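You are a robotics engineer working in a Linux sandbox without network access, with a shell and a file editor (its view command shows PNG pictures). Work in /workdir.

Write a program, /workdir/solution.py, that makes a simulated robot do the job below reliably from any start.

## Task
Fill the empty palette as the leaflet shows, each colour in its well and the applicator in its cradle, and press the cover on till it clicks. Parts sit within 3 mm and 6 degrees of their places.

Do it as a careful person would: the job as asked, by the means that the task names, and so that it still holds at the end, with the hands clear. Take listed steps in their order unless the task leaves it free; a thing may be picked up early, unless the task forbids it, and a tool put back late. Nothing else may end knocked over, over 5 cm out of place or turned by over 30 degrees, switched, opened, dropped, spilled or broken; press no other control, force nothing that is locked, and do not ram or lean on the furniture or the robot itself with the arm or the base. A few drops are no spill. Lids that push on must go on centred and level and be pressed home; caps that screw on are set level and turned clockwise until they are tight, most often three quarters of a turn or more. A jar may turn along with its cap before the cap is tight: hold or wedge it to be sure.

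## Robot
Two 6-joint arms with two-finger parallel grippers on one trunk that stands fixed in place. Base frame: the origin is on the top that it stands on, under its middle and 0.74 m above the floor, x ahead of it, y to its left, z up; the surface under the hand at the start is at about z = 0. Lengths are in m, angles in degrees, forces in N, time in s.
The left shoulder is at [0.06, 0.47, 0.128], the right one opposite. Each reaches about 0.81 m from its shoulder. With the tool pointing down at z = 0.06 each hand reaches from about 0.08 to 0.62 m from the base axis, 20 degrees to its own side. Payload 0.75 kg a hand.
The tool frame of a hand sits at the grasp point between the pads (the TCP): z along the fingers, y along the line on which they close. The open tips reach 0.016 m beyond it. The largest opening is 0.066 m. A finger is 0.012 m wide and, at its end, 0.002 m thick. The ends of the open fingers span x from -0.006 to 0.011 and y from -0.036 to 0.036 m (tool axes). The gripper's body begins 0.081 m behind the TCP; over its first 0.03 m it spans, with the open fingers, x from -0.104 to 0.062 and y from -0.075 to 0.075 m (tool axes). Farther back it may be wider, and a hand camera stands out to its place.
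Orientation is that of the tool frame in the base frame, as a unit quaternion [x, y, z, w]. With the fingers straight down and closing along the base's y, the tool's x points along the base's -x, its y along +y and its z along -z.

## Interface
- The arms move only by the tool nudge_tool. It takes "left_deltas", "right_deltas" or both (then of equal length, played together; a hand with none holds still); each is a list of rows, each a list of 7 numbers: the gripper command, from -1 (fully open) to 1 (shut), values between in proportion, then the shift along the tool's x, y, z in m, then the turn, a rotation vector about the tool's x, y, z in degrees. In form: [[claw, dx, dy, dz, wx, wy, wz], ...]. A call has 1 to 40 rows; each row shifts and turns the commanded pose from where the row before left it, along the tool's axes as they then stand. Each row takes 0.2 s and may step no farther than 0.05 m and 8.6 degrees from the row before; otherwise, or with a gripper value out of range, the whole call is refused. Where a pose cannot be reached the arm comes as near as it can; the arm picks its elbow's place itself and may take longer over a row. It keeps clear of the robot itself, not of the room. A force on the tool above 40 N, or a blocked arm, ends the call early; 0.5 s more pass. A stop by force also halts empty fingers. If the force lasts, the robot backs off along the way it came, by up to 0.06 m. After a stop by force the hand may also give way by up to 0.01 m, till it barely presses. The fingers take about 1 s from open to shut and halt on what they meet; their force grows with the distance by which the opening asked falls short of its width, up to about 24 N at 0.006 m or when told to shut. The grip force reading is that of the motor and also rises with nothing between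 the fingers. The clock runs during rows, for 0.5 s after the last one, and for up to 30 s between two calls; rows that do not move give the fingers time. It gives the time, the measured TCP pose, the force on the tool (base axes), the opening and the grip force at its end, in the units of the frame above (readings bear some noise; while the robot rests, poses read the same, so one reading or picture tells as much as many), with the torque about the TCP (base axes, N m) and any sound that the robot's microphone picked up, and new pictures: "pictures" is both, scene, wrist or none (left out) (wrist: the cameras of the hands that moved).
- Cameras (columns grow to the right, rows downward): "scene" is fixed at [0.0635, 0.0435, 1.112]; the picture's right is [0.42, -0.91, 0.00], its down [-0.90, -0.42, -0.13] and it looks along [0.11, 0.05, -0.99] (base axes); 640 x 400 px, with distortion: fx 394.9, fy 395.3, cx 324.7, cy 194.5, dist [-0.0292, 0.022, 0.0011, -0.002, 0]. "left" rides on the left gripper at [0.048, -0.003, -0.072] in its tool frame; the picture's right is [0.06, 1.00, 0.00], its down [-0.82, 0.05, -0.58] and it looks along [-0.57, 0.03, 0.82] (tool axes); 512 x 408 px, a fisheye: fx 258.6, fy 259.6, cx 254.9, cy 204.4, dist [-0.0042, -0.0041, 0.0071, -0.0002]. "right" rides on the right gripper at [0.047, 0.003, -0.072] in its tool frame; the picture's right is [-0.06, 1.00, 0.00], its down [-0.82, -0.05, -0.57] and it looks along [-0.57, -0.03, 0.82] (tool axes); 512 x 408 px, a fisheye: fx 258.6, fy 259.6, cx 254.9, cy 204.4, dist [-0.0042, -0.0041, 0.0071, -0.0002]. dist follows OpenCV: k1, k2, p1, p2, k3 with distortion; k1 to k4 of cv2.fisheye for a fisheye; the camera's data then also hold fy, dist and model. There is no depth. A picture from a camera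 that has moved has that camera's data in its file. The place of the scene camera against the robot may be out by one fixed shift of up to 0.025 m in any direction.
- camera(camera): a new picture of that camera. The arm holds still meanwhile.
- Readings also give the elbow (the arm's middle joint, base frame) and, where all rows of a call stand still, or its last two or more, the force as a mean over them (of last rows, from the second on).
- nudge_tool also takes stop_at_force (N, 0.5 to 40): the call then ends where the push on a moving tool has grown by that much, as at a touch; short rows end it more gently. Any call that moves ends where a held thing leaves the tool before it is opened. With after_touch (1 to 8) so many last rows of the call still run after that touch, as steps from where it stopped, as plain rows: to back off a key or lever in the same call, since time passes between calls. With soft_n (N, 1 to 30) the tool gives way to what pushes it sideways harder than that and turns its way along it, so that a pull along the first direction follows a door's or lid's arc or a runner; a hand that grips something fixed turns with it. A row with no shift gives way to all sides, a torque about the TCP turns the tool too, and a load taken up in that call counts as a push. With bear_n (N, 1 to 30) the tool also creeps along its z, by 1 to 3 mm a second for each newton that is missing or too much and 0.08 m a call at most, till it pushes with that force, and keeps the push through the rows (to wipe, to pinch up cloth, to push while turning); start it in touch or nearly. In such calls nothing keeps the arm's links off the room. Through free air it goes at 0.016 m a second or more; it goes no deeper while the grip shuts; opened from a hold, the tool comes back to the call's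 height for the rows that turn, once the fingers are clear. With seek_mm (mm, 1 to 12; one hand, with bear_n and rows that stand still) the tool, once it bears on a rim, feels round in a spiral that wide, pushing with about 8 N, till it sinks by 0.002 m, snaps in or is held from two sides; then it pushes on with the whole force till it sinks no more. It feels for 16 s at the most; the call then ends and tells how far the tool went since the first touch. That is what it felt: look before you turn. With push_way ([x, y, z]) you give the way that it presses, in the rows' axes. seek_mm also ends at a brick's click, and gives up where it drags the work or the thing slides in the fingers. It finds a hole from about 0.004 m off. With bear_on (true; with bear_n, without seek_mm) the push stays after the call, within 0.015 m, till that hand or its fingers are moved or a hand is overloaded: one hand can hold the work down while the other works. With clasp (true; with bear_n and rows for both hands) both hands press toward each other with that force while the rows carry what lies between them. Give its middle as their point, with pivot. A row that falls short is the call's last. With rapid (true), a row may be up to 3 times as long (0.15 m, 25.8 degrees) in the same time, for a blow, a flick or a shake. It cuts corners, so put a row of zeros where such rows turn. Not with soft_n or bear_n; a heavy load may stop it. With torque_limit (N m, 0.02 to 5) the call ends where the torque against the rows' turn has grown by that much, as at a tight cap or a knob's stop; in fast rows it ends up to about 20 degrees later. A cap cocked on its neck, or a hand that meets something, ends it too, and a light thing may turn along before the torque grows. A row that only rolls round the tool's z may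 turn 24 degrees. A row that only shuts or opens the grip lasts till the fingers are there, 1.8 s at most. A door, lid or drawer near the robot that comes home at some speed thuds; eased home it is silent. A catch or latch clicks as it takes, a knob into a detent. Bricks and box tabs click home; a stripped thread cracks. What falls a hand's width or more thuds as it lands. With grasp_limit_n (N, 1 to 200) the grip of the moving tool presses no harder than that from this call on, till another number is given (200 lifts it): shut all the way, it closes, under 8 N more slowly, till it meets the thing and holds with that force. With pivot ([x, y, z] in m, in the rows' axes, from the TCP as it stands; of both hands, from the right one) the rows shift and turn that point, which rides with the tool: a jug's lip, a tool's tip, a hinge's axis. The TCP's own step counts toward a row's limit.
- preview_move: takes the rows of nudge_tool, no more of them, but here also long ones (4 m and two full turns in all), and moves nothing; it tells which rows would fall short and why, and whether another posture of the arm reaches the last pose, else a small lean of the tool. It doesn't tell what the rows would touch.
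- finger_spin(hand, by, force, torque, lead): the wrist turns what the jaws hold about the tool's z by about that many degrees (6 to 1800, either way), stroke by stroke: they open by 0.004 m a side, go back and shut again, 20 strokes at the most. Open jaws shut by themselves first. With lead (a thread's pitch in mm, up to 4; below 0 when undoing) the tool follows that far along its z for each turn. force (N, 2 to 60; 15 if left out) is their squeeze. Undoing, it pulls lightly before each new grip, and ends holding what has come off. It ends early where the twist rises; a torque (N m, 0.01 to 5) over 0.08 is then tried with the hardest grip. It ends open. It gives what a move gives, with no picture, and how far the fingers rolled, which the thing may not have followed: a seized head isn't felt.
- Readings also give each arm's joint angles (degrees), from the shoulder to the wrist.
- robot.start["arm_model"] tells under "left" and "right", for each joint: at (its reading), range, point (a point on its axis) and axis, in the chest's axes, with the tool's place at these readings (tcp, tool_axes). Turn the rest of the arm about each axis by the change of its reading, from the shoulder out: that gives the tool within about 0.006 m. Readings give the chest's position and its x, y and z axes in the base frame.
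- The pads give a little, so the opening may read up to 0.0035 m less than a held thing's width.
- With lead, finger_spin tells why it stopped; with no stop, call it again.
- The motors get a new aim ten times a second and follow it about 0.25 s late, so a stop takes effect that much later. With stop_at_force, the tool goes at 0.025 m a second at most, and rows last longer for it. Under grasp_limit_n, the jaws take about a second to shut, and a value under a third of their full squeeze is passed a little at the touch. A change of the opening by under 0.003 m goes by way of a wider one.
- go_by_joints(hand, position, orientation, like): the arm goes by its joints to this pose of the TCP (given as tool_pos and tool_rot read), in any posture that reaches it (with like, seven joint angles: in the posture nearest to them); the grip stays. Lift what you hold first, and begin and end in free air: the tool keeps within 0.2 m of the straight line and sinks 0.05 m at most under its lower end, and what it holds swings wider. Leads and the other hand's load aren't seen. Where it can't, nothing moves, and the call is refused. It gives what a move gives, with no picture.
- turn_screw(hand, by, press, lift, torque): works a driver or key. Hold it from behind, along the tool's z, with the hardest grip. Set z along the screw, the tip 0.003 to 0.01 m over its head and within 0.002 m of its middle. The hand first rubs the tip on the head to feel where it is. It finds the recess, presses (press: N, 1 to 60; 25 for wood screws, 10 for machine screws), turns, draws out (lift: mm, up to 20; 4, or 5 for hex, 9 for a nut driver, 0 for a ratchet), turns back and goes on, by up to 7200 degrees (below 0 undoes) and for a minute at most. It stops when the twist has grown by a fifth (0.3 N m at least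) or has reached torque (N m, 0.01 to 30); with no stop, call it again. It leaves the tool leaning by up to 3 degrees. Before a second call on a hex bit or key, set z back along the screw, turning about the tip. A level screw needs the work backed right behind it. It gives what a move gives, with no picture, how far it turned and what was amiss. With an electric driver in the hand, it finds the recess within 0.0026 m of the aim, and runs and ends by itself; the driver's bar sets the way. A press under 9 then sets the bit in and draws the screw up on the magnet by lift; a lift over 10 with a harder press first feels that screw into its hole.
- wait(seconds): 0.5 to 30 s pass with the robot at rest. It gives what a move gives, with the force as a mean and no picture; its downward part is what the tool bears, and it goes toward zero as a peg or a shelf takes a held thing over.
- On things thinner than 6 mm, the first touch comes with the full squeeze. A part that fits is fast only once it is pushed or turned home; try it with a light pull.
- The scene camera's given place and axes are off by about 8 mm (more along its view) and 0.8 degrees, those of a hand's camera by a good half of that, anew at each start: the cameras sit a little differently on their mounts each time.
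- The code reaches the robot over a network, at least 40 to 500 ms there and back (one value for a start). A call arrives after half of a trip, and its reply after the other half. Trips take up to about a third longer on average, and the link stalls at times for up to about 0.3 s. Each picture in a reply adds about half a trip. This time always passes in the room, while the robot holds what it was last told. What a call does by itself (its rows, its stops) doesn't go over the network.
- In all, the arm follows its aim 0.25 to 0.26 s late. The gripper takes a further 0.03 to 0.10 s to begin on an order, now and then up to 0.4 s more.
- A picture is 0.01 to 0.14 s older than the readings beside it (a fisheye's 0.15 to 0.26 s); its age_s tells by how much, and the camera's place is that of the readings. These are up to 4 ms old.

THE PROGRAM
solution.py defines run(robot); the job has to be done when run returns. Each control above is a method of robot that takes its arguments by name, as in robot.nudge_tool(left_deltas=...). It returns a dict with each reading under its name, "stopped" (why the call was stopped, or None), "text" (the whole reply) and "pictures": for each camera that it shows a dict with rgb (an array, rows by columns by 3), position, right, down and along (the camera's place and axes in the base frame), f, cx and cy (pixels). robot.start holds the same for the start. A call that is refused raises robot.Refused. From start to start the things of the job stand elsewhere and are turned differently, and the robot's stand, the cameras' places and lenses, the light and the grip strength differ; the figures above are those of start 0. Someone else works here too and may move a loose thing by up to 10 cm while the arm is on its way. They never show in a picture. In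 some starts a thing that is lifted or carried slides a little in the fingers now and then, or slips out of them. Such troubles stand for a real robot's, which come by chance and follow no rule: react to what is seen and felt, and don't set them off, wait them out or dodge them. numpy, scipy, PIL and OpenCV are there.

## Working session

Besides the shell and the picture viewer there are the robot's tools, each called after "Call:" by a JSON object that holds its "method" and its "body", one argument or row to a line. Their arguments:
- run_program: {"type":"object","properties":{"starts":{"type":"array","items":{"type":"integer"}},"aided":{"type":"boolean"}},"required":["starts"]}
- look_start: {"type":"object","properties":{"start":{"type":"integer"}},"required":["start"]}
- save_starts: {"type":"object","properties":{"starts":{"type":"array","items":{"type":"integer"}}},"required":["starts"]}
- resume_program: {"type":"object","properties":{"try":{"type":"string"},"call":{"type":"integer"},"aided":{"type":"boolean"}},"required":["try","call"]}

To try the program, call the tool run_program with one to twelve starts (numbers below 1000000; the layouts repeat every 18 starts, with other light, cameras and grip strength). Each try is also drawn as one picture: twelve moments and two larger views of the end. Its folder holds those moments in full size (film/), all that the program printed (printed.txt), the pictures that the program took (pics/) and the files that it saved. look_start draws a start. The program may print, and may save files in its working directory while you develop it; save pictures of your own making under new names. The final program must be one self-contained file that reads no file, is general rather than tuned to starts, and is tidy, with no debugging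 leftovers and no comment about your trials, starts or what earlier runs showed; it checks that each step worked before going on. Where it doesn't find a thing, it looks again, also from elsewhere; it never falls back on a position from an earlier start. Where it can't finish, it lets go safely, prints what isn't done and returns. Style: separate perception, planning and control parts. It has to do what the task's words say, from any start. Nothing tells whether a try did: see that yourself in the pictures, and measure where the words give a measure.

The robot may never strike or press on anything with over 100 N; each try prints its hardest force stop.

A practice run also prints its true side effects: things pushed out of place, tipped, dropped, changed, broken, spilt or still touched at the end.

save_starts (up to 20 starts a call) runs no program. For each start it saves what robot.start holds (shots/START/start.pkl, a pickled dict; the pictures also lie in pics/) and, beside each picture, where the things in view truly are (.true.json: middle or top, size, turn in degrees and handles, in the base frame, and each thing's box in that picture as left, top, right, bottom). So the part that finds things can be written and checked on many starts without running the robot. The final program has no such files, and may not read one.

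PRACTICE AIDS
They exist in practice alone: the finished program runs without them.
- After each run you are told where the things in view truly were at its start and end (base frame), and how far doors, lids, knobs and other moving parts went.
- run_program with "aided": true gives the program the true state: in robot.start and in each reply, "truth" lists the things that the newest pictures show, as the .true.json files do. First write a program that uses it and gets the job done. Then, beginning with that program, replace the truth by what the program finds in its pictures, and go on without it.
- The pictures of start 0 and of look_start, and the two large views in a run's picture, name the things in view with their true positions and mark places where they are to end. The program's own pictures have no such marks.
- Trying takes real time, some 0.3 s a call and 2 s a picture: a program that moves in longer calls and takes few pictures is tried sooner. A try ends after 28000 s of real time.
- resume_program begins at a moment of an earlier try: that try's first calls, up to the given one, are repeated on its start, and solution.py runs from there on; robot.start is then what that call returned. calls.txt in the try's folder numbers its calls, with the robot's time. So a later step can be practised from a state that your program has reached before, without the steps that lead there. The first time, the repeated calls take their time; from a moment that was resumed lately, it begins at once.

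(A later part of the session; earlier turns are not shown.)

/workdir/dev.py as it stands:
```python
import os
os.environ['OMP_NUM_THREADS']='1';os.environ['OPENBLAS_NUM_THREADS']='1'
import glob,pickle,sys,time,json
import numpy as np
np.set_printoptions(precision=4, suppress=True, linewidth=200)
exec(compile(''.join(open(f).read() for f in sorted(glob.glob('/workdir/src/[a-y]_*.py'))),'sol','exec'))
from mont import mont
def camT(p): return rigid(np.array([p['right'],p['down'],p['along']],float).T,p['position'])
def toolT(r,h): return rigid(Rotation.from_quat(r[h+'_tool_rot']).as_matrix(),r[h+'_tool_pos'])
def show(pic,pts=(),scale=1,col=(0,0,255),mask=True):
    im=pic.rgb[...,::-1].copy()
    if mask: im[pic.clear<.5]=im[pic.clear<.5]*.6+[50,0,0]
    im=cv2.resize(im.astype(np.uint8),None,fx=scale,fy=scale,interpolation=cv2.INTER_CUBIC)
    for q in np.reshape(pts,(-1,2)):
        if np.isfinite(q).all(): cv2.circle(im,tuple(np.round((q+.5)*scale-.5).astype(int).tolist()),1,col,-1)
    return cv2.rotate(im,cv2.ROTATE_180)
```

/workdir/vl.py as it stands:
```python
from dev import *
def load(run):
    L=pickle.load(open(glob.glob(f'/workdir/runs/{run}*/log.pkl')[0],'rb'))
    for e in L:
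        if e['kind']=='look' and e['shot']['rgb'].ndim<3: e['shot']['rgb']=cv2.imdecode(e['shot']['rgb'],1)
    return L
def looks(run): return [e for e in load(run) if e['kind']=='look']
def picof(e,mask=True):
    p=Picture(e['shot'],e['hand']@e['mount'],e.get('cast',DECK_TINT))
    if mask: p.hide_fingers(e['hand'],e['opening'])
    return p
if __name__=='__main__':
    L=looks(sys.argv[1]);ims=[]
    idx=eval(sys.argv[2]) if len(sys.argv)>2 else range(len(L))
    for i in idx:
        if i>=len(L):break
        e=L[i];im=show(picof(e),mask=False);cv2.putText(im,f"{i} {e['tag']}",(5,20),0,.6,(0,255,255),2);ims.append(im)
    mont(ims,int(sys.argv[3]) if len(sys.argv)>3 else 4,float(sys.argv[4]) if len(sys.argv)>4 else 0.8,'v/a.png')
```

```bash
cd /workdir; for r in 026_start12; do echo == $r; grep -v '^ *$' runs/$r/printed.txt | grep -vE "^    (held|hover|tri)" | cut -c1-250 | head -120; done
```

```text
== 026_start12
survey 67.0 pal [385.1 -49.8 178.2] pans 14 [] trays 2 [True, True, True]
[67s #15] the black pan at [ 66.6 143.3  13. ] left t-20 d-8.5 turn315 spin270 c2.0 
    grasp err [-1.   0.4  0. ] crept [-0.  -0.   0.1] opening 0.0276
DROPPED the black pan at [341.1 -59.6  78.7] ([0.334, -0.029, 0.027], 92)
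Setback: the black pan is not in the fingers
  recognise #22 n4 black False score 0.04 at [330.6 -38.1  33. ] from [-10.5  13.   11. ] axis 67 costs 2 [8.3 7.7] lean 0 TRUE (array([-3.4, -9.1,  6. ]), 92)
  likely 27 rank [7] [[458, -111, 30], [461, -1, 30], [278, -94, 14], [391, 69, 18], [208, -98, 22], [361, 69, 18]]
  recognise #29 n4 black False score 0.13 at [ 451.7 -105.1   19.5] from [ -6.    6.  -10.5] axis 48 costs 4 [15.5  8.1] lean 0 TRUE (array([117.7, -76.1,  -7.5]), 92)
  recognise #33 n4 black False score 0.11 at [470.6  -1.6  20.5] from [ 9.5 -0.5 -9.5] axis 56 costs 1 [13.   1.8] lean 0 TRUE (array([136.6,  27.4,  -6.5]), 92)
  recognise #37 n4 black False score -0.01 at [288.7 -93.   17.5] from [11.   1.5  3.5] axis 74 costs 2 [11.4  3. ] lean 0 TRUE (array([-45.3, -64. ,  -9.5]), 92)
    pal [-0.7 -1.2  1.4 -0.4 -0.  -0.2] post [-0.1 -0.1 -0.1]
survey 270.3 pal [385.9 -49.2 178.3] pans 14 ['black'] trays 2 [True, True, True]
  likely 109 rank [11] [[477, 177, 14], [503, -147, 14], [210, -397, 18], [210, -373, 22], [477, 123, 14], [477, 103, 14]]
    #57 no palette
    #57 no palette
    #57 no palette
  recognise #57 n4 black False score -0.02 at [473.2 174.7  24.5] from [-3.5 -2.  10.5] axis 74 costs 2 [11.  11.4] lean 0 TRUE (array([139.2, 203.7,  -2.5]), 92)
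  recognise #61 n4 black False score 0.15 at [ 505.8 -145.2   12.5] from [ 2.5  1.5 -1.5] axis 45 costs 0 0 lean 0 TRUE (array([ 171.8, -116.2,  -14.5]), 92)
    #65 no palette
    #65 no palette
    #65 no palette
    #65 no palette
  recognise #65 n4 black False score 0.06 at [470.2 115.3  23.5] from [-6.5 -8.   9.5] axis 60 costs 1 [10.6  0.6] lean 0 TRUE (array([136.2, 144.3,  -3.5]), 92)
    #69 no palette
    #69 no palette
    #69 no palette
    #69 no palette
  recognise #69 n4 black False score 0.07 at [470.2 107.3  24. ] from [-6.5  4.  10. ] axis 60 costs 1 [17.8  4.7] lean 0 TRUE (array([136.2, 136.3,  -3. ]), 92)
Setback: the black pan is not found
    pal [-1.2  0.2 -0.9 -0.2 -0.1  0.1] post [-0.3  0.1  0.1]
    pal [ 0.1  0.9  1.3  0.2 -0.  -0. ] post [ 0.  -0.1 -0. ]
survey 474.8 pal [385.8 -49.2 178.3] pans 13 ['black'] trays 2 [True, True, True]
Setback: the black pan is not found
    #89 no palette
    #89 no palette
    #89 no palette
    #89 no palette
  recognise #89 n4 black False score -0.19 at [ 70.1 136.2  13. ] from [ 2.5 -7.5  2. ] axis 41 costs 3 [16.8  4.2] lean 0 TRUE (array([-263.9,  165.2,  -14. ]), 92)
  likely 4 rank [] [[-66, 70, 22], [201, 124, 22], [201, 144, 22], [-62, 10, 22]]
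    #96 no palette
    #96 no palette
    #96 no palette
    #96 no palette
  recognise #96 n4 black False score -0.02 at [-64.7  63.9  25.5] from [ 1.  -6.5  3.5] axis 83 costs 3 [8.2 5.8] lean 0 TRUE (array([-398.7,   92.9,   -1.5]), 92)
    #100 no palette
    #100 no palette
    #100 no palette
    #100 no palette
  recognise #100 n4 black False score 0.05 at [210.5 125.7  28. ] from [9.5 2.  6. ] axis 67 costs 2 [7.1 5.6] lean 0 TRUE (array([-123.5,  154.7,    1. ]), 92)
    #104 no palette
    #104 no palette
    #104 no palette
  recognise #104 n4 black False score 0.05 at [214.5 145.2  19. ] from [13.5  1.5 -3. ] axis 70 costs 1 [12.6  2.3] lean 0 TRUE (array([-119.5,  174.2,   -8. ]), 92)
    pal [-0.2  1.2 -1.4  0.1  0.   1.7] post [-0.2  1.2  1.7]
survey 666.0 pal [385.6 -48.9 178.2] pans 14 ['black'] trays 2 [True, True, True]
  likely 93 rank [19] [[503, -127, 14], [417, -133, 22], [477, 133, 14], [507, -87, 14], [507, -70, 14], [157, -403, 14]]
  recognise #124 n4 black False score 0.13 at [ 506.8 -113.2   12.5] from [ 3.5 13.5 -1.5] axis 47 costs 0 0 lean 0 TRUE (array([172.8, -84.2, -14.5]), 92)
  recognise #128 n4 black False score 0.11 at [ 420.2 -139.8   18.5] from [ 3.5 -6.5 -3.5] axis 58 costs 2 [13.8  2.3] lean 0 TRUE (array([  86.2, -110.8,   -8.5]), 92)
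    #132 no palette
    #132 no palette
    #132 no palette
  recognise #132 n4 black False score 0.03 at [477.7 129.8  13.5] from [ 1.  -3.5 -0.5] axis 57 costs 1 [21.8 10.2] lean 0 TRUE (array([143.7, 158.8, -13.5]), 92)
  recognise #136 n4 black False score 0.15 at [508.7 -86.2  12.5] from [ 2.   0.5 -1.5] axis 47 costs 1 [17.4  5.2] lean 0 TRUE (array([174.7, -57.2, -14.5]), 92)
  recognise #140 n4 black False score 0.16 at [510.2 -63.5  12.5] from [ 3.5  6.5 -1.5] axis 47 costs 1 [19.2  5.7] lean 0 TRUE (array([176.2, -34.5, -14.5]), 92)
Setback: the black pan is not found
FAILED the black pan TRUE [-18.3  13.5] [0.006, 0.047] tilt 92 {'name': 'black eyeshadow pan', 'centre': [0.334, -0.029, 0.027], 'size': [0.03, 0.03, 0.013], 'yaw': 104.0, 'tilt': 92, 'foot_top_z': [0.006, 0.047]}
[816s #140] the orange pan at [324.6 277.3  17. ] left t-20 d-8.5 turn45 spin240 c4.3 
Setback: the fingers do not get down to the orange pan
[838s #142] the orange pan at [323.7 278.6  17. ] left t-20 d-8.5 turn105 spin180 c3.4 
Setback: the fingers do not get down to the orange pan
[852s #144] the orange pan at [323.3 278.4  17. ] left t-20 d-8.5 turn0 spin285 c3.8 
    grasp err [ 2.9 -0.  -1.1] crept [-0.7  0.8  1. ] opening 0.0276
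DROPPED the orange pan at [394.  195.   71.5] ([0.376, 0.287, 0.007], 0)
Setback: the orange pan is not in the fingers
    #151 no palette
    #151 no palette
    #151 no palette
    #151 no palette
  recognise #151 n4 orange False score 0.17 at [442.5 105.   16.5] from [9.5 8.5 1.5] axis 67 costs 0 0 lean 0 TRUE (array([  66.5, -182. ,    9.5]), 0)
  likely 17 rank [0] [[378, 284, 11], [400, 110, 10], [443, 133, 22], [440, 97, 26], [446, 207, 18], [446, 180, 18]]
Setback: the left arm was stopped: stopped in row 11 (left hand): the force on the tool passed its limit at 51 N (the readings are from after the stop); the commanded pose is now the measured one
FAILED the orange pan TRUE [  -8.9 -400.1] [0.0, 0.013] tilt 0 {'name': 'orange eyeshadow pan', 'centre': [0.376, 0.287, 0.007], 'size': [0.03, 0.03, 0.013], 'yaw': -118.0, 'tilt': 0, 'foot_top_z': [0.0, 0.013]}
[912s #155] the teal pan at [249.7 179.   17. ] left t-20 d-6.0 turn75 spin180 c6.6 
    refine FAILED
Setback: the teal pan is not where it was
[916s #157] the teal pan at [248.7 179.5  17. ] left t-20 d-8.5 turn0 spin255 c1.4 
Setback: the left arm was stopped: stopped in row 11 (left hand): the force on the tool passed its limit at 44 N (the readings are from after the stop); the commanded pose is now the measured one
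[922s #157] the teal pan at [248.7 179.5  17. ] left t-20 d-6.0 turn300 spin45 c5.1 
    refine FAILED
Setback: the teal pan is not where it was
Setback: the left arm was stopped: stopped in row 10 (left hand): the force on the tool passed its limit at 40 N (the readings are from after the stop); the commanded pose is now the measured one
FAILED the teal pan TRUE [ 134.  -246.3] [0.004, 0.017] tilt 0 {'name': 'teal eyeshadow pan', 'centre': [0.172, 0.16, 0.011], 'size': [0.03, 0.03, 0.013], 'yaw': 26.0, 'tilt': 0, 'foot_top_z': [0.004, 0.017]}
[929s #159] the yellow pan at [590.3 202.1  13. ] left t-20 d-8.5 turn120 spin165 c4.2 spot[160.  40.] 
    refine FAILED
Setback: the yellow pan is not where it was
[936s #160] the yellow pan at [590.3 202.1  13. ] left t20 d-8.5 turn0 spin285 c4.6 spot[180.  40.] 
    refine FAILED
Setback: the yellow pan is not where it was
[939s #161] the yellow pan at [590.3 202.1  13. ] left t-20 d-8.5 turn75 spin210 c6.2 spot[180.  40.] 
    refine FAILED
Setback: the yellow pan is not where it was
Setback: the left arm was stopped: stopped in row 4 (left hand): the force on the tool passed its limit at 52 N (the readings are from after the stop); the commanded pose is now the measured one
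FAILED the yellow pan TRUE [-189.  -332.3] [0.0, 0.013] tilt 0 {'name': 'yellow eyeshadow pan', 'centre': [0.587, 0.204, 0.007], 'size': [0.03, 0.03, 0.013], 'yaw': 179.0, 'tilt': 0, 'foot_top_z': [0.0, 0.013]}
[956s #165] the red pan at [157.2 111.3  13. ] right t-20 d-8.5 turn300 spin135 c3.1 
    grasp err [-1.6  0.3  0.6] crept [0.4 1.3 0.9] opening 0.0275
DROPPED the red pan at [422.4 -32.5  86.3] ([0.383, -0.091, 0.019], 180)
Setback: the red pan is not in the fingers
    #172 no palette
    #172 no palette
    #172 no palette
    #172 no palette
  recognise #172 n4 red False score 0.10 at [417.  -13.2  19.5] from [ 0.5 15.  -2.5] axis 47 costs 2 [21.2  1.8] lean 0 TRUE (array([34. , 77.8,  0.5]), 180)
  likely 45 rank [22] [[453, -104, 18], [407, -102, 18], [361, -101, 18], [315, -100, 18], [455, -62, 18], [409, -60, 18]]
    #179 no palette
    #179 no palette
    #179 no palette
    #179 no palette
  recognise #179 n4 red False score 0.11 at [441.8 -91.1  24.5] from [-11.5  12.5   6.5] axis 94 costs 3 [ 9.2 13.5] lean 0 TRUE (array([58.8, -0.1,  5.5]), 180)
    #183 no palette
    #183 no palette
```

View /workdir/runs/026_start12/film.png

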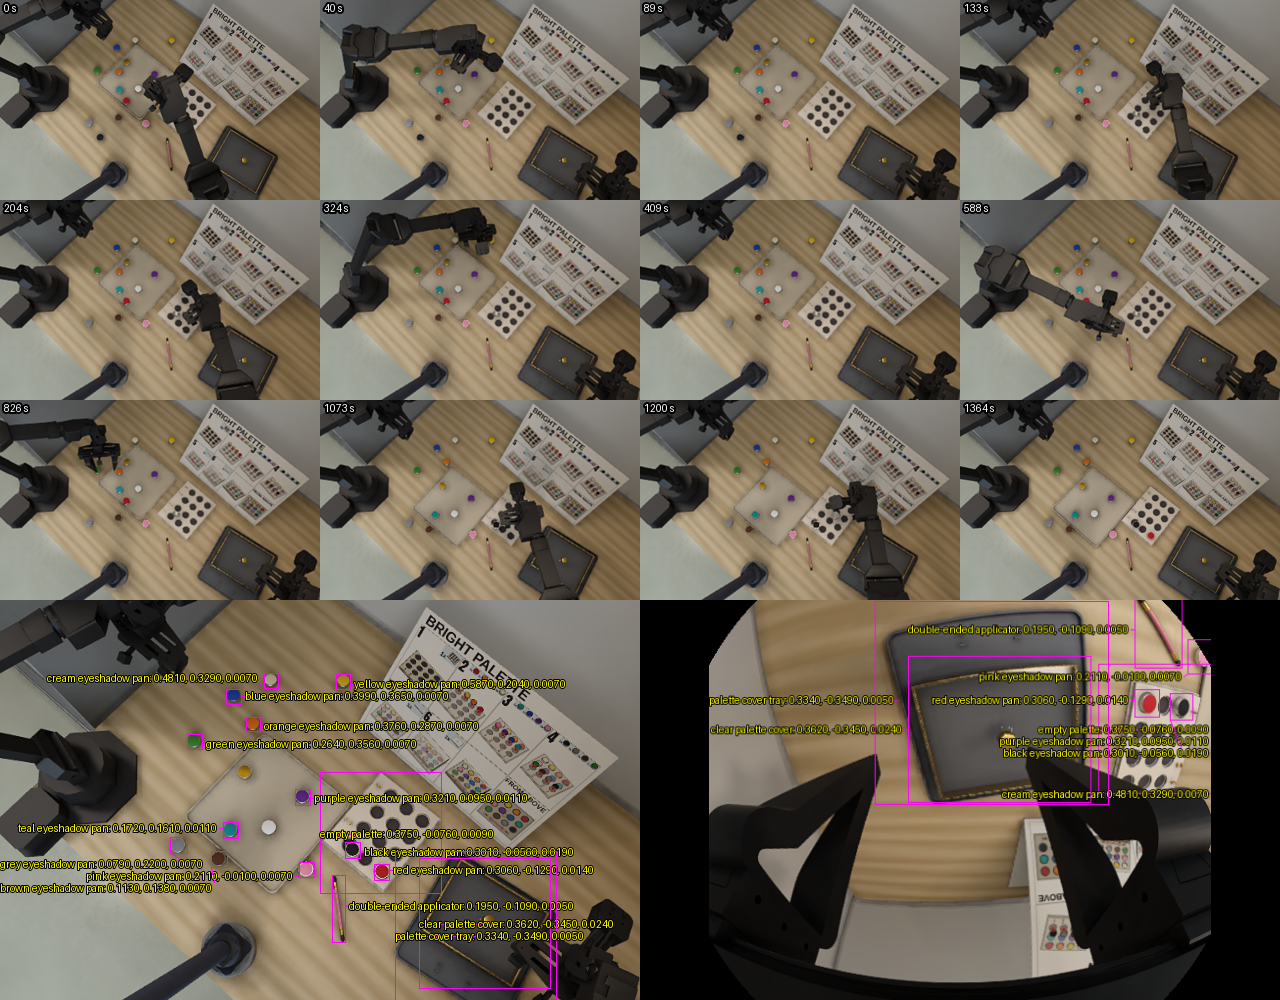

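```bash
cd /workdir && cat m12.py | head -20; cat > o4.py <<'EOF'
from vl import *
np.set_printoptions(precision=1)
run,t0,t1,side=sys.argv[1],float(sys.argv[2]),float(sys.argv[3]),sys.argv[4]
for e in load(run):
    if e['kind']=='send' and t0<e['reply']['t']<t1 and e['side']==side:
        r=e['reply'];x=[l[:150] for l in r['text'].splitlines() if any(w in l for w in('short','stopped','could not','near','limit'))]
        print(f"{r['t']:.0f} {e['tag'][:28]:28s}",e['hand'][:3,3]*1e3,'q',np.degrees(e['q']),'sag',np.degrees(e['sag']),'q-cmd',np.degrees(e['q']-e['cmd']),np.array(r[side+'_wrist_force']),x)
EOF
python o4.py 026_start12 520 925 left
```

```text
from vl import *
L=load(sys.argv[1]);t0,t1=map(float,sys.argv[2:4]);name=sys.argv[4]
for e in L:
    if e['kind']=='send' and t0<=e['reply']['t']<=t1:
        r=e['reply'];t=[t for t in r.get('truth') or [] if t['name'].startswith(name)]
        print(r['t'],e['tag'][:22],(e['hand'][:3,3]*1e3).round(),r[e['side']+'_opening'],[(x['centre'],x['tilt']) for x in t],(r['stopped'] or '')[:200])
520 view<view<find_stray         [ 65.9 183.9 170.5] q [ 88.6 -12.1 114.6  -0.8  77.1  -2.5] sag [ 0.3  0.8  0.8 -1.1 -0.5  1.2] q-cmd [ 0.5  0.8  1.1 -0.8 -0.5  0.3] [-0.3 -0.5 -1.6] []
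524 view<view<find_stray         [ 65.9 184.9 162.5] q [ 89.7 -11.  115.1  -1.5  77.7 -69.5] sag [ 0.2  0.1  0.6 -0.8 -0.4 -0.3] q-cmd [ 0.2 -0.1  0.3 -1.  -0.5  1.2] [ 0.3  0.5 -0.2] []
530 view<view<find_stray         [ 68.5 161.4 167.6] q [ 88.2  -8.1 111.1  -1.8  76.7  69.1] sag [ 0.6  0.5  0.8 -1.  -0.3  0.6] q-cmd [ 0.6 -0.1  1.  -0.9 -0.4  0.2] [-0.7  2.2 -0.4] []
542 view<view<examine            [-29.1 185.9  94.2] q [107.3  -4.2 121.8  -1.1  63.2  -1.8] sag [ 0.2  0.6  0.5 -1.  -0.5  0.8] q-cmd [-0.2  0.2  0.1 -1.  -0.3  0.8] [-0.3 -0.7  2.8] []
546 view<view<examine            [-170.5   88.3   62.9] q [121.2  23.7  89.4  -1.6  67.7  13.2] sag [ 0.2  0.8  0.6 -0.9 -0.5  0.2] q-cmd [-0.1  0.4  0.7 -1.1 -0.6  0.4] [-0.6 -1.9  1.6] []
552 view<view<examine            [-50.  174.7  70.4] q [110.9   0.5 121.4  -1.   59.  -88.4] sag [ 0.2  1.1  1.1 -1.1 -0.7  1. ] q-cmd [ 0.4  0.3  0.2 -1.  -0.3  0.8] [-0.3  0.7  0.4] []
556 view<view<examine            [-128.8  158.2   67.4] q [121.4   9.6 110.   -1.1  61.4 -31.8] sag [ 0.1  1.   0.8 -1.  -0.6  0.2] q-cmd [-0.2  0.4  0.3 -1.1 -0.2  0.2] [-0.7 -0.4  1.9] []
560 view<view<examine            [-26.7 120.  129.1] q [104.1   4.  104.6  -1.1  71.8 -21.7] sag [ 0.1  1.   0.9 -1.  -0.4  0.8] q-cmd [ 36.4  -0.8  -5.   -1.1   6.3 -20.4] [-1.1 -3.2  0.4] ["left hand out of reach, approached as far as the arm can: row 12 (row 12: the arm would meet the robot's body; short by 0.018 m and 5.0 degrees)"]
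565 view<view<examine            [183.  116.9  81.9] q [ 70.7  10.  106.3  -0.6  64.5   1.7] sag [ 36.1  -0.1  -3.9  -1.    4.2 -19.8] q-cmd [ 39.1   9.1 -20.6  -0.6  11.  -17.5] [ 0.5  0.4 -0.7] []
570 view<view<examine            [197.8  -4.1  86.6] q [ 74.4  31.1  72.3  -1.1  77.9 -85.3] sag [ 38.7   9.8 -18.5  -1.    8.8 -16.9] q-cmd [ 42.9  10.9 -25.7  -0.7  14.  -13.2] [-0.3  1.8  1.5] []
576 view<view<examine            [145.9  79.7  68.7] q [ 77.8  15.3 101.4  -1.7  64.   24.5] sag [ 42.6  11.5 -24.4  -0.9  12.3 -13.8] q-cmd [ 38.9   6.2 -17.9  -1.   10.6 -17.2] [ 0.2 -0.4  1.6] []
580 view<view<examine            [202.4 146.   85.2] q [ 66.1   5.9 111.2  -0.3  63.   -2.7] sag [ 39.3   6.8 -18.   -1.   11.  -16.6] q-cmd [ 38.8  11.4 -21.4  -0.3   9.8 -17.7] [ 1.7 -3.  -0.6] []
582 view<view<examine            [193.9 211.6  63.8] q [ 62.8  -2.8 126.9  -0.9  55.8  -5. ] sag [ 38.5  10.8 -20.5  -0.4  10.  -18.3] q-cmd [ 34.1  10.4 -20.5  -0.    8.8 -22.9] [-0.1 -0.5  2. ] []
588 view<view<examine            [198.9  23.2  88.2] q [72.8 24.9 82.3 -2.  72.7 95.8] sag [ 34.4  11.  -20.   -0.2   9.1 -22.3] q-cmd [ 42.2   9.9 -23.8  -0.1  12.6 -14.4] [-0.4 -0.7  1. ] []
593 view<view<examine            [302.2 118.6  68.2] q [ 55.8  20.4  93.6  -0.8  67.6 -27.7] sag [ 42.5  10.5 -22.9  -0.2  11.4 -13.8] q-cmd [ 45.4  13.2 -28.7  -0.   14.4 -11.3] [ 0.2 -1.2  1. ] []
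600 park<use<survey              [325.8 333.6 175.5] q [ 26.9  -9.6 111.1  -0.6  79.   26.5] sag [ 45.   13.9 -27.6   0.   13.4 -11.9] q-cmd [ 55.6  25.  -26.2   0.9   1.3  -1.8] [ 3.3 -2.7  0.3] []
621 view<view<survey             [378.6 392.2 262.6] q [ 19.4   4.6  79.8  -9.9 111.  -27.9] sag [ 55.3  24.3 -25.9   0.5   5.   -1.2] q-cmd [ 58.9  24.1 -31.9   1.3   8.1   1. ] [-4.1  0.4 -1.6] []
625 view<view<survey             [386.8 292.3 261. ] q [ 24.7  16.   65.    7.3 117.1  26.2] sag [ 58.6  24.8 -31.8   0.9   7.3   0.4] q-cmd [ 55.8  25.4 -38.2   1.2  12.7   1.1] [-1.9  0.9 -1.7] []
629 view<view<survey             [343.5 316.4 220.7] q [ 35.5   5.   88.1 -11.8 105.2 -34.2] sag [ 56.1  26.1 -38.1   1.2  11.2   1.7] q-cmd [ 50.6  23.7 -31.7  -1.3   6.8  -7. ] [ 2.3 -0.4 -0.6] []
633 view<view<survey             [189.2 258.1 216.2] q [ 56.4  -7.2 103.2   1.7 104.1  15.9] sag [ 51.   23.  -31.8  -0.6   8.   -7.6] q-cmd [ 38.1  18.7 -23.2  -6.3   5.6 -18.3] [ 2.2 -2.9  1. ] []
636 view<view<survey             [268.6 157.4 267.5] q [ 56.9  18.5  59.8  -1.9 120.9   1.3] sag [ 38.4  18.1 -23.5  -4.5   6.5 -17.7] q-cmd [ 45.1  21.3 -35.3  -3.9  13.6 -12.3] [-1.8  4.8 -3. ] []
639 view<view<survey             [316.9 147.3 235. ] q [ 53.3  18.2  64.9  -3.9 106.3 -32. ] sag [ 44.7  21.9 -34.6  -4.2  11.6 -12.9] q-cmd [ 46.2  22.7 -35.3  -1.5  12.  -11.3] [ 2.7 -3.6  1.8] []
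642 view<view<survey             [290.3  52.  264.5] q [ 60.3  40.6  20.7   1.8 124.9  18.6] sag [ 45.9  22.  -34.7  -2.4  11.8 -11.9] q-cmd [ 45.6  31.7 -58.4  -0.9  27.  -10.4] [-1.3  5.7 -2.7] []
649 view<view<find_palette       [307.  76. 128.] q [ 58.1  24.9  74.5  -0.1  83.4 -52.1] sag [ 45.9  32.3 -56.6  -1.2  22.6  -9.8] q-cmd [ 45.8  18.1 -32.2  -0.2  14.6 -10.9] [ 2.7 -5.1  0.7] []
653 view<view<find_palette       [347.9 -23.6 118.8] q [ 59.7  57.6  17.4  -0.9 105.2  42.1] sag [ 45.5  17.5 -34.1  -0.6  16.9 -11.5] q-cmd [ 47.4  28.8 -60.    0.2  31.1 -19.3] [-2.   4.8  0. ] ['left hand out of reach, approached as far as the arm can: row 14 (row 14: the arm is stretched; short by 0.004 m and 2.0 degrees)']
657 park<use<survey              [304.9 405.2  64.5] q [ 15.1  -8.5 133.3  -1.   57.2  11.5] sag [ 45.5  29.5 -57.9  -0.1  26.9 -18.7] q-cmd [ 44.3  41.4 -34.3   0.3  -7.1 -22.4] [ 2.1 -1.9 -1.4] []
746 view<view<examine            [409.7 159.2 234.1] q [40.7 18.5 64.7  1.7 90.5  1.4] sag [ 43.9  40.7 -36.2   0.    3.2 -23. ] q-cmd [ 45.   27.4 -41.6   3.1  14.9 -20.4] [-3.3  4.  -1.9] []
749 view<view<examine            [404.2 193.8  95.9] q [40.  21.4 86.7 -3.3 73.8 -0.6] sag [ 45.4  28.1 -41.6   2.   11.5 -21. ] q-cmd [ 46.4  20.6 -38.2   0.1  15.9 -20.5] [-0.7 -0.4  1.9] []
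754 view<view<examine            [422.5  65.7  70.8] q [48.7 46.2 48.8 -3.1 89.3 99.6] sag [ 46.1  21.2 -38.    0.6  14.5 -21.1] q-cmd [ 48.4  24.6 -48.1  -0.5  23.7 -18.4] [ 5.1 -6.4 -0.1] []
766 view<view<examine            [509.  152.5  63. ] q [ 35.9  48.   46.9  -1.1  89.  -94.1] sag [ 48.7  25.3 -46.6  -0.   20.8 -17.8] q-cmd [ 52.2  30.  -57.7  -0.1  28.6 -14.2] [ 4.6 -2.3 -0.3] []
774 park<use<examine             [316.8 408.2  74.8] q [ 13.4  -9.1 131.4  -0.3  57.5  12.9] sag [ 51.9  30.7 -56.1   0.   26.1 -14.8] q-cmd [ 48.9  42.1 -34.3   1.1  -7.6 -18.2] [ 2.8 -2.1 -1.1] []
826 view<view<sight              [274.1 291.3 114.4] q [ 26.3  -7.7 124.1  19.   69.9  62.1] sag [ 48.6  41.4 -36.    0.7   2.6 -17.6] q-cmd [ 35.4  30.7 -31.1  -1.1  10.1 -28.3] [-2.7  0.7 -1.1] []
829 view<view<sight              [306.  269.4  90.8] q [ 29.4   3.1 115.9  15.4  69.5  65.3] sag [ 35.8  31.3 -32.   -0.4   7.9 -27.7] q-cmd [ 41.4  24.5 -34.7  -4.5  15.5 -18.8] [0.  1.  1.4] []
832 go<pick<install              [316.9 276.6  51.9] q [ 27.5   8.8 117.1  15.7  64.5  62.1] sag [ 41.1  25.2 -34.   -3.2  13.1 -19.4] q-cmd [ 44.9  21.3 -36.8  -7.7  19.3 -12.1] [ 0.1 -1.4  1. ] []
834 go<pick<install              [320.7 284.1  35.4] q [ 25.5  10.7 118.5  17.1  61.8  59. ] sag [ 44.6  21.9 -36.   -6.2  17.4 -12.7] q-cmd [ 46.4  19.9 -37.3  -9.3  20.8  -8.4] [-0.9 -0.6  2.3] []
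836 go<pick<install              [324.7 284.2  29. ] q [ 24.8  11.6 118.8  18.2  60.1  57.2] sag [ 46.1  20.6 -36.7  -8.3  19.7  -9. ] q-cmd [ 47.2  19.4 -37.8 -10.3  21.5  -6.4] [0.5 0.1 1.3] []
838 rise<recover<_do             [328.2 276.1  50. ] q [ 24.8  10.5 115.9  19.4  64.5  58. ] sag [ 46.9  20.1 -37.2  -9.6  20.8  -7. ] q-cmd [ 47.2  23.9 -37.1  -7.1  18.9  -9.2] [ 0.  0. -2.] []
842 view<view<sight              [351.8 226.1  70.5] q [ 30.1   3.8 121.7  27.2  43.7 114.8] sag [ 46.9  23.2 -37.6  -8.   19.6  -8.6] q-cmd [ 38.4  23.3 -33.5   4.5  19.  -26.6] [ 2.5 -1.1 -0.8] []
845 view<view<sight              [335.2 287.5  40.3] q [ 23.7  -0.4 133.6  27.4  36.8 107.5] sag [ 38.7  22.6 -33.4   0.7  19.1 -26. ] q-cmd [ 36.   24.3 -34.3   6.1  17.5 -31.7] [ 0.2 -0.7  0.4] []
847 go<pick<install              [326.9 292.2  30.9] q [ 23.8  -0.4 135.9  28.   34.9 106.9] sag [ 35.6  25.  -33.7   4.6  17.9 -32.3] q-cmd [ 32.3  23.3 -33.7   8.1  18.9 -36.4] [ 0.8 -0.7  0.8] []
849 go<pick<install              [324.  282.8  32.5] q [ 25.6  -0.4 135.6  28.1  34.6 106.8] sag [ 32.9  24.  -33.2   6.9  18.5 -35.6] q-cmd [ 31.1  22.3 -32.6  10.4  19.1 -40. ] [-0.9  1.7 -0.7] []
850 go<pick<install              [323.3 282.   32.3] q [ 26.   -0.4 135.5  27.4  34.6 107.8] sag [ 31.7  23.  -33.2   9.2  18.8 -39.2] q-cmd [ 30.3  21.3 -32.5  12.1  19.5 -42.5] [ 0.3  0.8 -0.6] []
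852 rise<recover<_do             [323.  274.4  49.9] q [ 26.7  -2.4 133.7  26.5  38.1 112.1] sag [ 30.9  22.  -33.1  11.1  19.2 -41.7] q-cmd [ 31.   25.4 -31.8  14.6  16.  -43.7] [-0.1  0.1 -2.2] []
860 view<view<sight              [288.1 317.5  71.3] q [ 37.   -3.4 126.2  -6.2  62.5  39.5] sag [ 30.9  24.8 -32.5  13.5  17.  -42.9] q-cmd [ 29.3  20.2 -27.8  -3.7   5.5 -34.5] [-1.4  1.1 -0.7] []
863 view<view<sight              [307.1 252.5  80.4] q [ 40.9  13.3 104.1  -0.4  80.8  39.4] sag [ 29.9  20.9 -28.8   1.3   9.  -35.3] q-cmd [ 41.6  17.2 -32.6  -7.8  15.6 -19.9] [ 1.1 -0.3  0.7] []
866 go<pick<install              [322.1 265.5  44.1] q [ 34.4  19.1 104.3   5.1  77.9  31.3] sag [ 41.   17.8 -31.7  -4.9  13.5 -20.7] q-cmd [ 46.2  17.6 -36.7  -8.8  20.7 -12.7] [-1.3 -0.5  1.2] []
868 go<pick<install              [327.5 277.1  32.5] q [ 30.8  18.9 107.1   7.7  73.9  26.3] sag [ 45.6  18.2 -35.7  -7.5  18.5 -13.5] q-cmd [ 47.3  19.1 -37.9  -8.8  21.8 -10.5] [ 2.  -1.9 -0.2] []
869 go<pick<install              [327.3 278.8  26.9] q [ 30.1  18.8 108.5   8.7  71.8  24.7] sag [ 46.7  18.5 -37.1  -8.3  20.7 -11.3] q-cmd [ 47.6  19.3 -37.9  -8.6  21.9  -9.8] [ 2.4 -1.9 -1.6] []
870 steady<close<close           [326.8 279.6  27.7] q [ 30.   18.7 108.5   8.7  72.1  24.9] sag [ 47.   18.6 -37.3  -8.4  21.4 -10.6] q-cmd [ 46.9  18.5 -37.3  -8.4  21.7 -10.3] [ 0.4  0.1 -1.5] []
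872 close<close<pick             [326.6 279.6  27.9] q [ 30.   18.7 108.5   8.7  72.2  24.9] sag [ 47.   18.6 -37.3  -8.4  21.4 -10.6] q-cmd [ 46.9  18.5 -37.3  -8.4  21.8 -10.3] [ 1.3 -1.2  0.4] []
873 rise<pick<install            [328.7 276.6  41.7] q [ 30.   17.8 106.8   9.   74.9  25.8] sag [ 47.   18.6 -37.3  -8.4  21.4 -10.6] q-cmd [ 46.9  20.7 -37.1  -7.8  20.4 -11.1] [ 0.3  1.1 -2.3] []
878 _tumble<install<_do          [363.5 298.7  27.5] q [ 27.7  -0.9 141.8  29.7   8.3 -25. ] sag [ 47.   20.  -37.7  -8.1  20.8 -10.3] q-cmd [  16.5   12.5  -30.6  127.2  -10.1 -170.5] [5.4 3.8 8.4] []
880 _tumble<install<_do          [354.1 299.7  20.9] q [ 27.8  -0.7 142.7  32.    9.3 -26.9] sag [  17.1   11.8  -30.8   86.5   -0.9 -169.7] q-cmd [  16.6   12.7  -29.7  129.4   -9.  -172.4] [1.2 4.6 5.4] []
884 view<view<_tumble            [423.1  97.9 190.3] q [ 59.    8.9 110.  -89.5  36.7 174.5] sag [  17.1   11.8  -30.8   86.5   -0.9 -169.7] q-cmd [ 31.2   0.9  -8.2  -1.5 -37.5 -27.9] [-1.6  2.9  0.3] ['left hand out of reach, approached as far as the arm can: row 17 (row 17: joint 6 at its end (1 is at the shoulder); short by 0.011 m and 4.0 degrees)']
886 steady<open<recover          [420.8  88.4 192.3] q [ 59.    9.  110.  -92.3  34.3 175.2] sag [ 31.8   1.6 -10.9  24.8 -26.4 -27.1] q-cmd [ 31.8   1.7 -10.9  22.  -28.8 -26.4] [-0.4  0.8  0.6] ['left hand out of reach, approached as far as the arm can: row 1 (row 1: joint 6 at its end (1 is at the shoulder); short by 0.009 m and 4.0 degrees)']
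887 open<recover<_do             [420.7  87.5 192.9] q [ 59.    9.  110.  -92.7  34.1 175.4] sag [ 31.8   1.6 -10.9  24.8 -26.4 -27.1] q-cmd [ 31.8   1.7 -11.   21.6 -29.  -26.3] [-0.8  1.7 -0.8] []
894 view<view<examine            [365.1 202.6  98.3] q [ 52.2  45.1  60.9 -27.3 121.1   2.1] sag [ 31.8   1.6 -10.9  24.8 -26.4 -27.1] q-cmd [ 39.1  12.2 -15.4  -1.5  14.  -23.6] [-3.   4.2  0.3] []
896 view<view<examine            [371.8 211.4 118.4] q [ 52.2  45.2  59.5 -32.9 125.1  -0.3] sag [ 38.5  12.8 -15.4   6.5   2.  -24.4] q-cmd [ 45.9  30.6 -41.5 -25.5  58.5 -23.4] [-3.2  2.6 -1.3] ['left hand out of reach, approached as far as the arm can: row 1 (row 1: joint 5 at its end (1 is at the shoulder); short by 0.005 m and 1.0 degrees)']
897 view<view<examine            [372.9 212.3 121. ] q [ 52.2  45.2  59.3 -33.7 125.5  -0.8] sag [ 45.3  31.3 -38.4 -15.8  41.4 -24.2] q-cmd [  44.6   35.6  -41.2  -47.5   88.3 -122.2] [-2.5  2.8 -0.6] ['left hand out of reach, approached as far as the arm can: row 1 (row 1: joint 5 at its end (1 is at the shoulder); short by 0.031 m and 7.0 degrees)']
899 view<view<examine            [388.2 173.5 119.4] q [ 54.8  50.6  47.  -36.5 125.4 -20.7] sag [  45.2   36.3  -40.4  -37.9   74.1 -121.4] q-cmd [ 61.9  45.6 -54.7 -73.4 119.7 -44.1] [-4.2  5.5  0.2] ['left hand out of reach, approached as far as the arm can: row 5 (row 5: joint 5 at its end (1 is at the shoulder); short by 0.008 m and 3.0 degrees)']
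901 view<view<find_stray         [388.1 173.4 119.3] q [ 54.8  50.7  46.9 -36.5 125.5 -20.8] sag [ 61.3  46.3 -52.8 -62.6 105.9 -44.9] q-cmd [ 71.3  64.6 -60.4 -98.1 138.1 -65.7] [-4.3  5.6 -0.2] ['left hand out of reach, approached as far as the arm can: row 1 (row 1: joint 5 at its end (1 is at the shoulder); short by 0.034 m and 4.0 degrees)']
902 view<view<find_stray         [387.  172.6 118.8] q [ 54.9  50.7  46.9 -36.2 125.5 -21.7] sag [ 70.7  63.2 -59.1 -87.4 128.3 -64.9] q-cmd [  80.5   82.4  -66.8 -122.7  159.9  -15.6] [ 0.6 -0.2  0.5] ['left hand out of reach, approached as far as the arm can: row 1 (row 1: joint 5 at its end (1 is at the shoulder); short by 0.01 m and 6.0 degrees)']
903 view<view<find_stray         [384.9 172.9 116.6] q [ 55.   50.6  47.6 -35.8 125.4 -21.5] sag [  79.9   81.   -65.5 -112.   150.3  -16.4] q-cmd [  90.3  100.6  -73.6 -146.1  183.  -108. ] [ 2.6 -2.3  0.4] ['left hand out of reach, approached as far as the arm can: row 1 (row 1: joint 5 at its end (1 is at the shoulder); short by 0.015 m and 4.0 degrees)']
907 view<view<examine            [383.3 172.8 115.4] q [ 55.1  50.6  47.9 -35.6 125.4 -21.4] sag [  89.7   99.2  -72.3 -135.8  173.1 -107.2] q-cmd [ 114.6  147.1 -136.2 -170.4  233.7 -128.6] [ 2.8 -4.5  0.8] ['left hand out of reach, approached as far as the arm can: row 1 (row 1: joint 5 at its end (1 is at the shoulder); short by 0.024 m and 6.0 degrees)']
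910 view<view<examine            [366.3 160.8  29.9] q [ 50.9  58.   46.3 -14.8 121.1   1.4] sag [0.  0.5 0.  0.  0.3 0. ] q-cmd [0. 0. 0. 0. 0. 0.] [ 3.1 -3.3 -0.5] ['stopped in row 11 (left hand): the force on the tool passed its limit at 51 N (the readings are from after the stop); the commanded pose is now the me']
912 rise<recover<_do             [368.3 160.5  72.1] q [ 51.   54.8  44.  -16.2 125.5  -0.6] sag [0.  0.5 0.  0.  0.3 0. ] q-cmd [ 0.1  1.   0.5 -0.6  0.2 -0. ] [ 0.1  0.3 -2.2] []
914 view<view<sight              [368.4 160.4  81.2] q [ 51.   53.5  44.3 -16.2 125.5  -0.7] sag [ 0.  -0.4 -0.1 -0.5  0.3 -0.8] q-cmd [  -8.8   47.   -68.8  -33.7   77.6 -124.8] [ 4.8 -6.3  0.1] ['left hand out of reach, approached as far as the arm can: row 1 (row 1: joint 5 at its end (1 is at the shoulder); short by 0.009 m and 0.0 degrees)']
916 view<view<sight              [420.4 131.6  93.8] q [ 51.5  62.4  20.7 -26.2 125.8  -6.4] sag [  -8.2   45.6  -60.9  -23.6   54.3 -124. ] q-cmd [  -3.   104.7 -168.8  -72.8  137.1 -233.8] [-2.1  2.5 -0.2] ['left hand out of reach, approached as far as the arm can: row 3 (row 3: joint 5 at its end (1 is at the shoulder); short by 0.006 m and 4.0 degrees)']
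920 view<view<sight              [235.4  40.9  39.2] q [ 67.7  60.7  35.   -1.4 123.   76.3] sag [0.  0.5 0.  0.  0.3 0. ] q-cmd [0. 0. 0. 0. 0. 0.] [-0.3 -5.8  5.7] ['stopped in row 11 (left hand): the force on the tool passed its limit at 44 N (the readings are from after the stop); the commanded pose is now the me']
922 rise<recover<_do             [240.9  37.9  73.3] q [ 67.6  58.5  31.6  -2.5 125.8  76.2] sag [0.  0.5 0.  0.  0.3 0. ] q-cmd [-0.1  0.4  1.3 -1.1 -1.2 -0.1] [ 1.3 -4.8 -1.3] []
923 view<view<sight              [241.6  38.1  73.1] q [ 67.5  58.1  32.3  -2.5 125.3  76.2] sag [ 0.  -1.   0.2  0.  -0.6  0. ] q-cmd [ 10.9  55.1 -86.3  -0.3  45.6  80.4] [ 2.7 -9.  -1.1] ['left hand out of reach, approached as far as the arm can: row 1 (row 1: joint 5 at its end (1 is at the shoulder); short by 0.007 m and 2.0 degrees)']
924 view<view<examine            [241.6  38.1  73.2] q [ 67.4  58.1  32.3  -2.2 125.3  76.2] sag [ 10.3  53.7 -76.7  -0.1  31.6  79.6] q-cmd [  21.1  112.8 -161.4   -1.3   93.   157.4] [ 2.  -6.4 -0.3] ['left hand out of reach, approached as far as the arm can: row 1 (row 1: joint 5 at its end (1 is at the shoulder); short by 0.028 m and 3.0 degrees)']
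```

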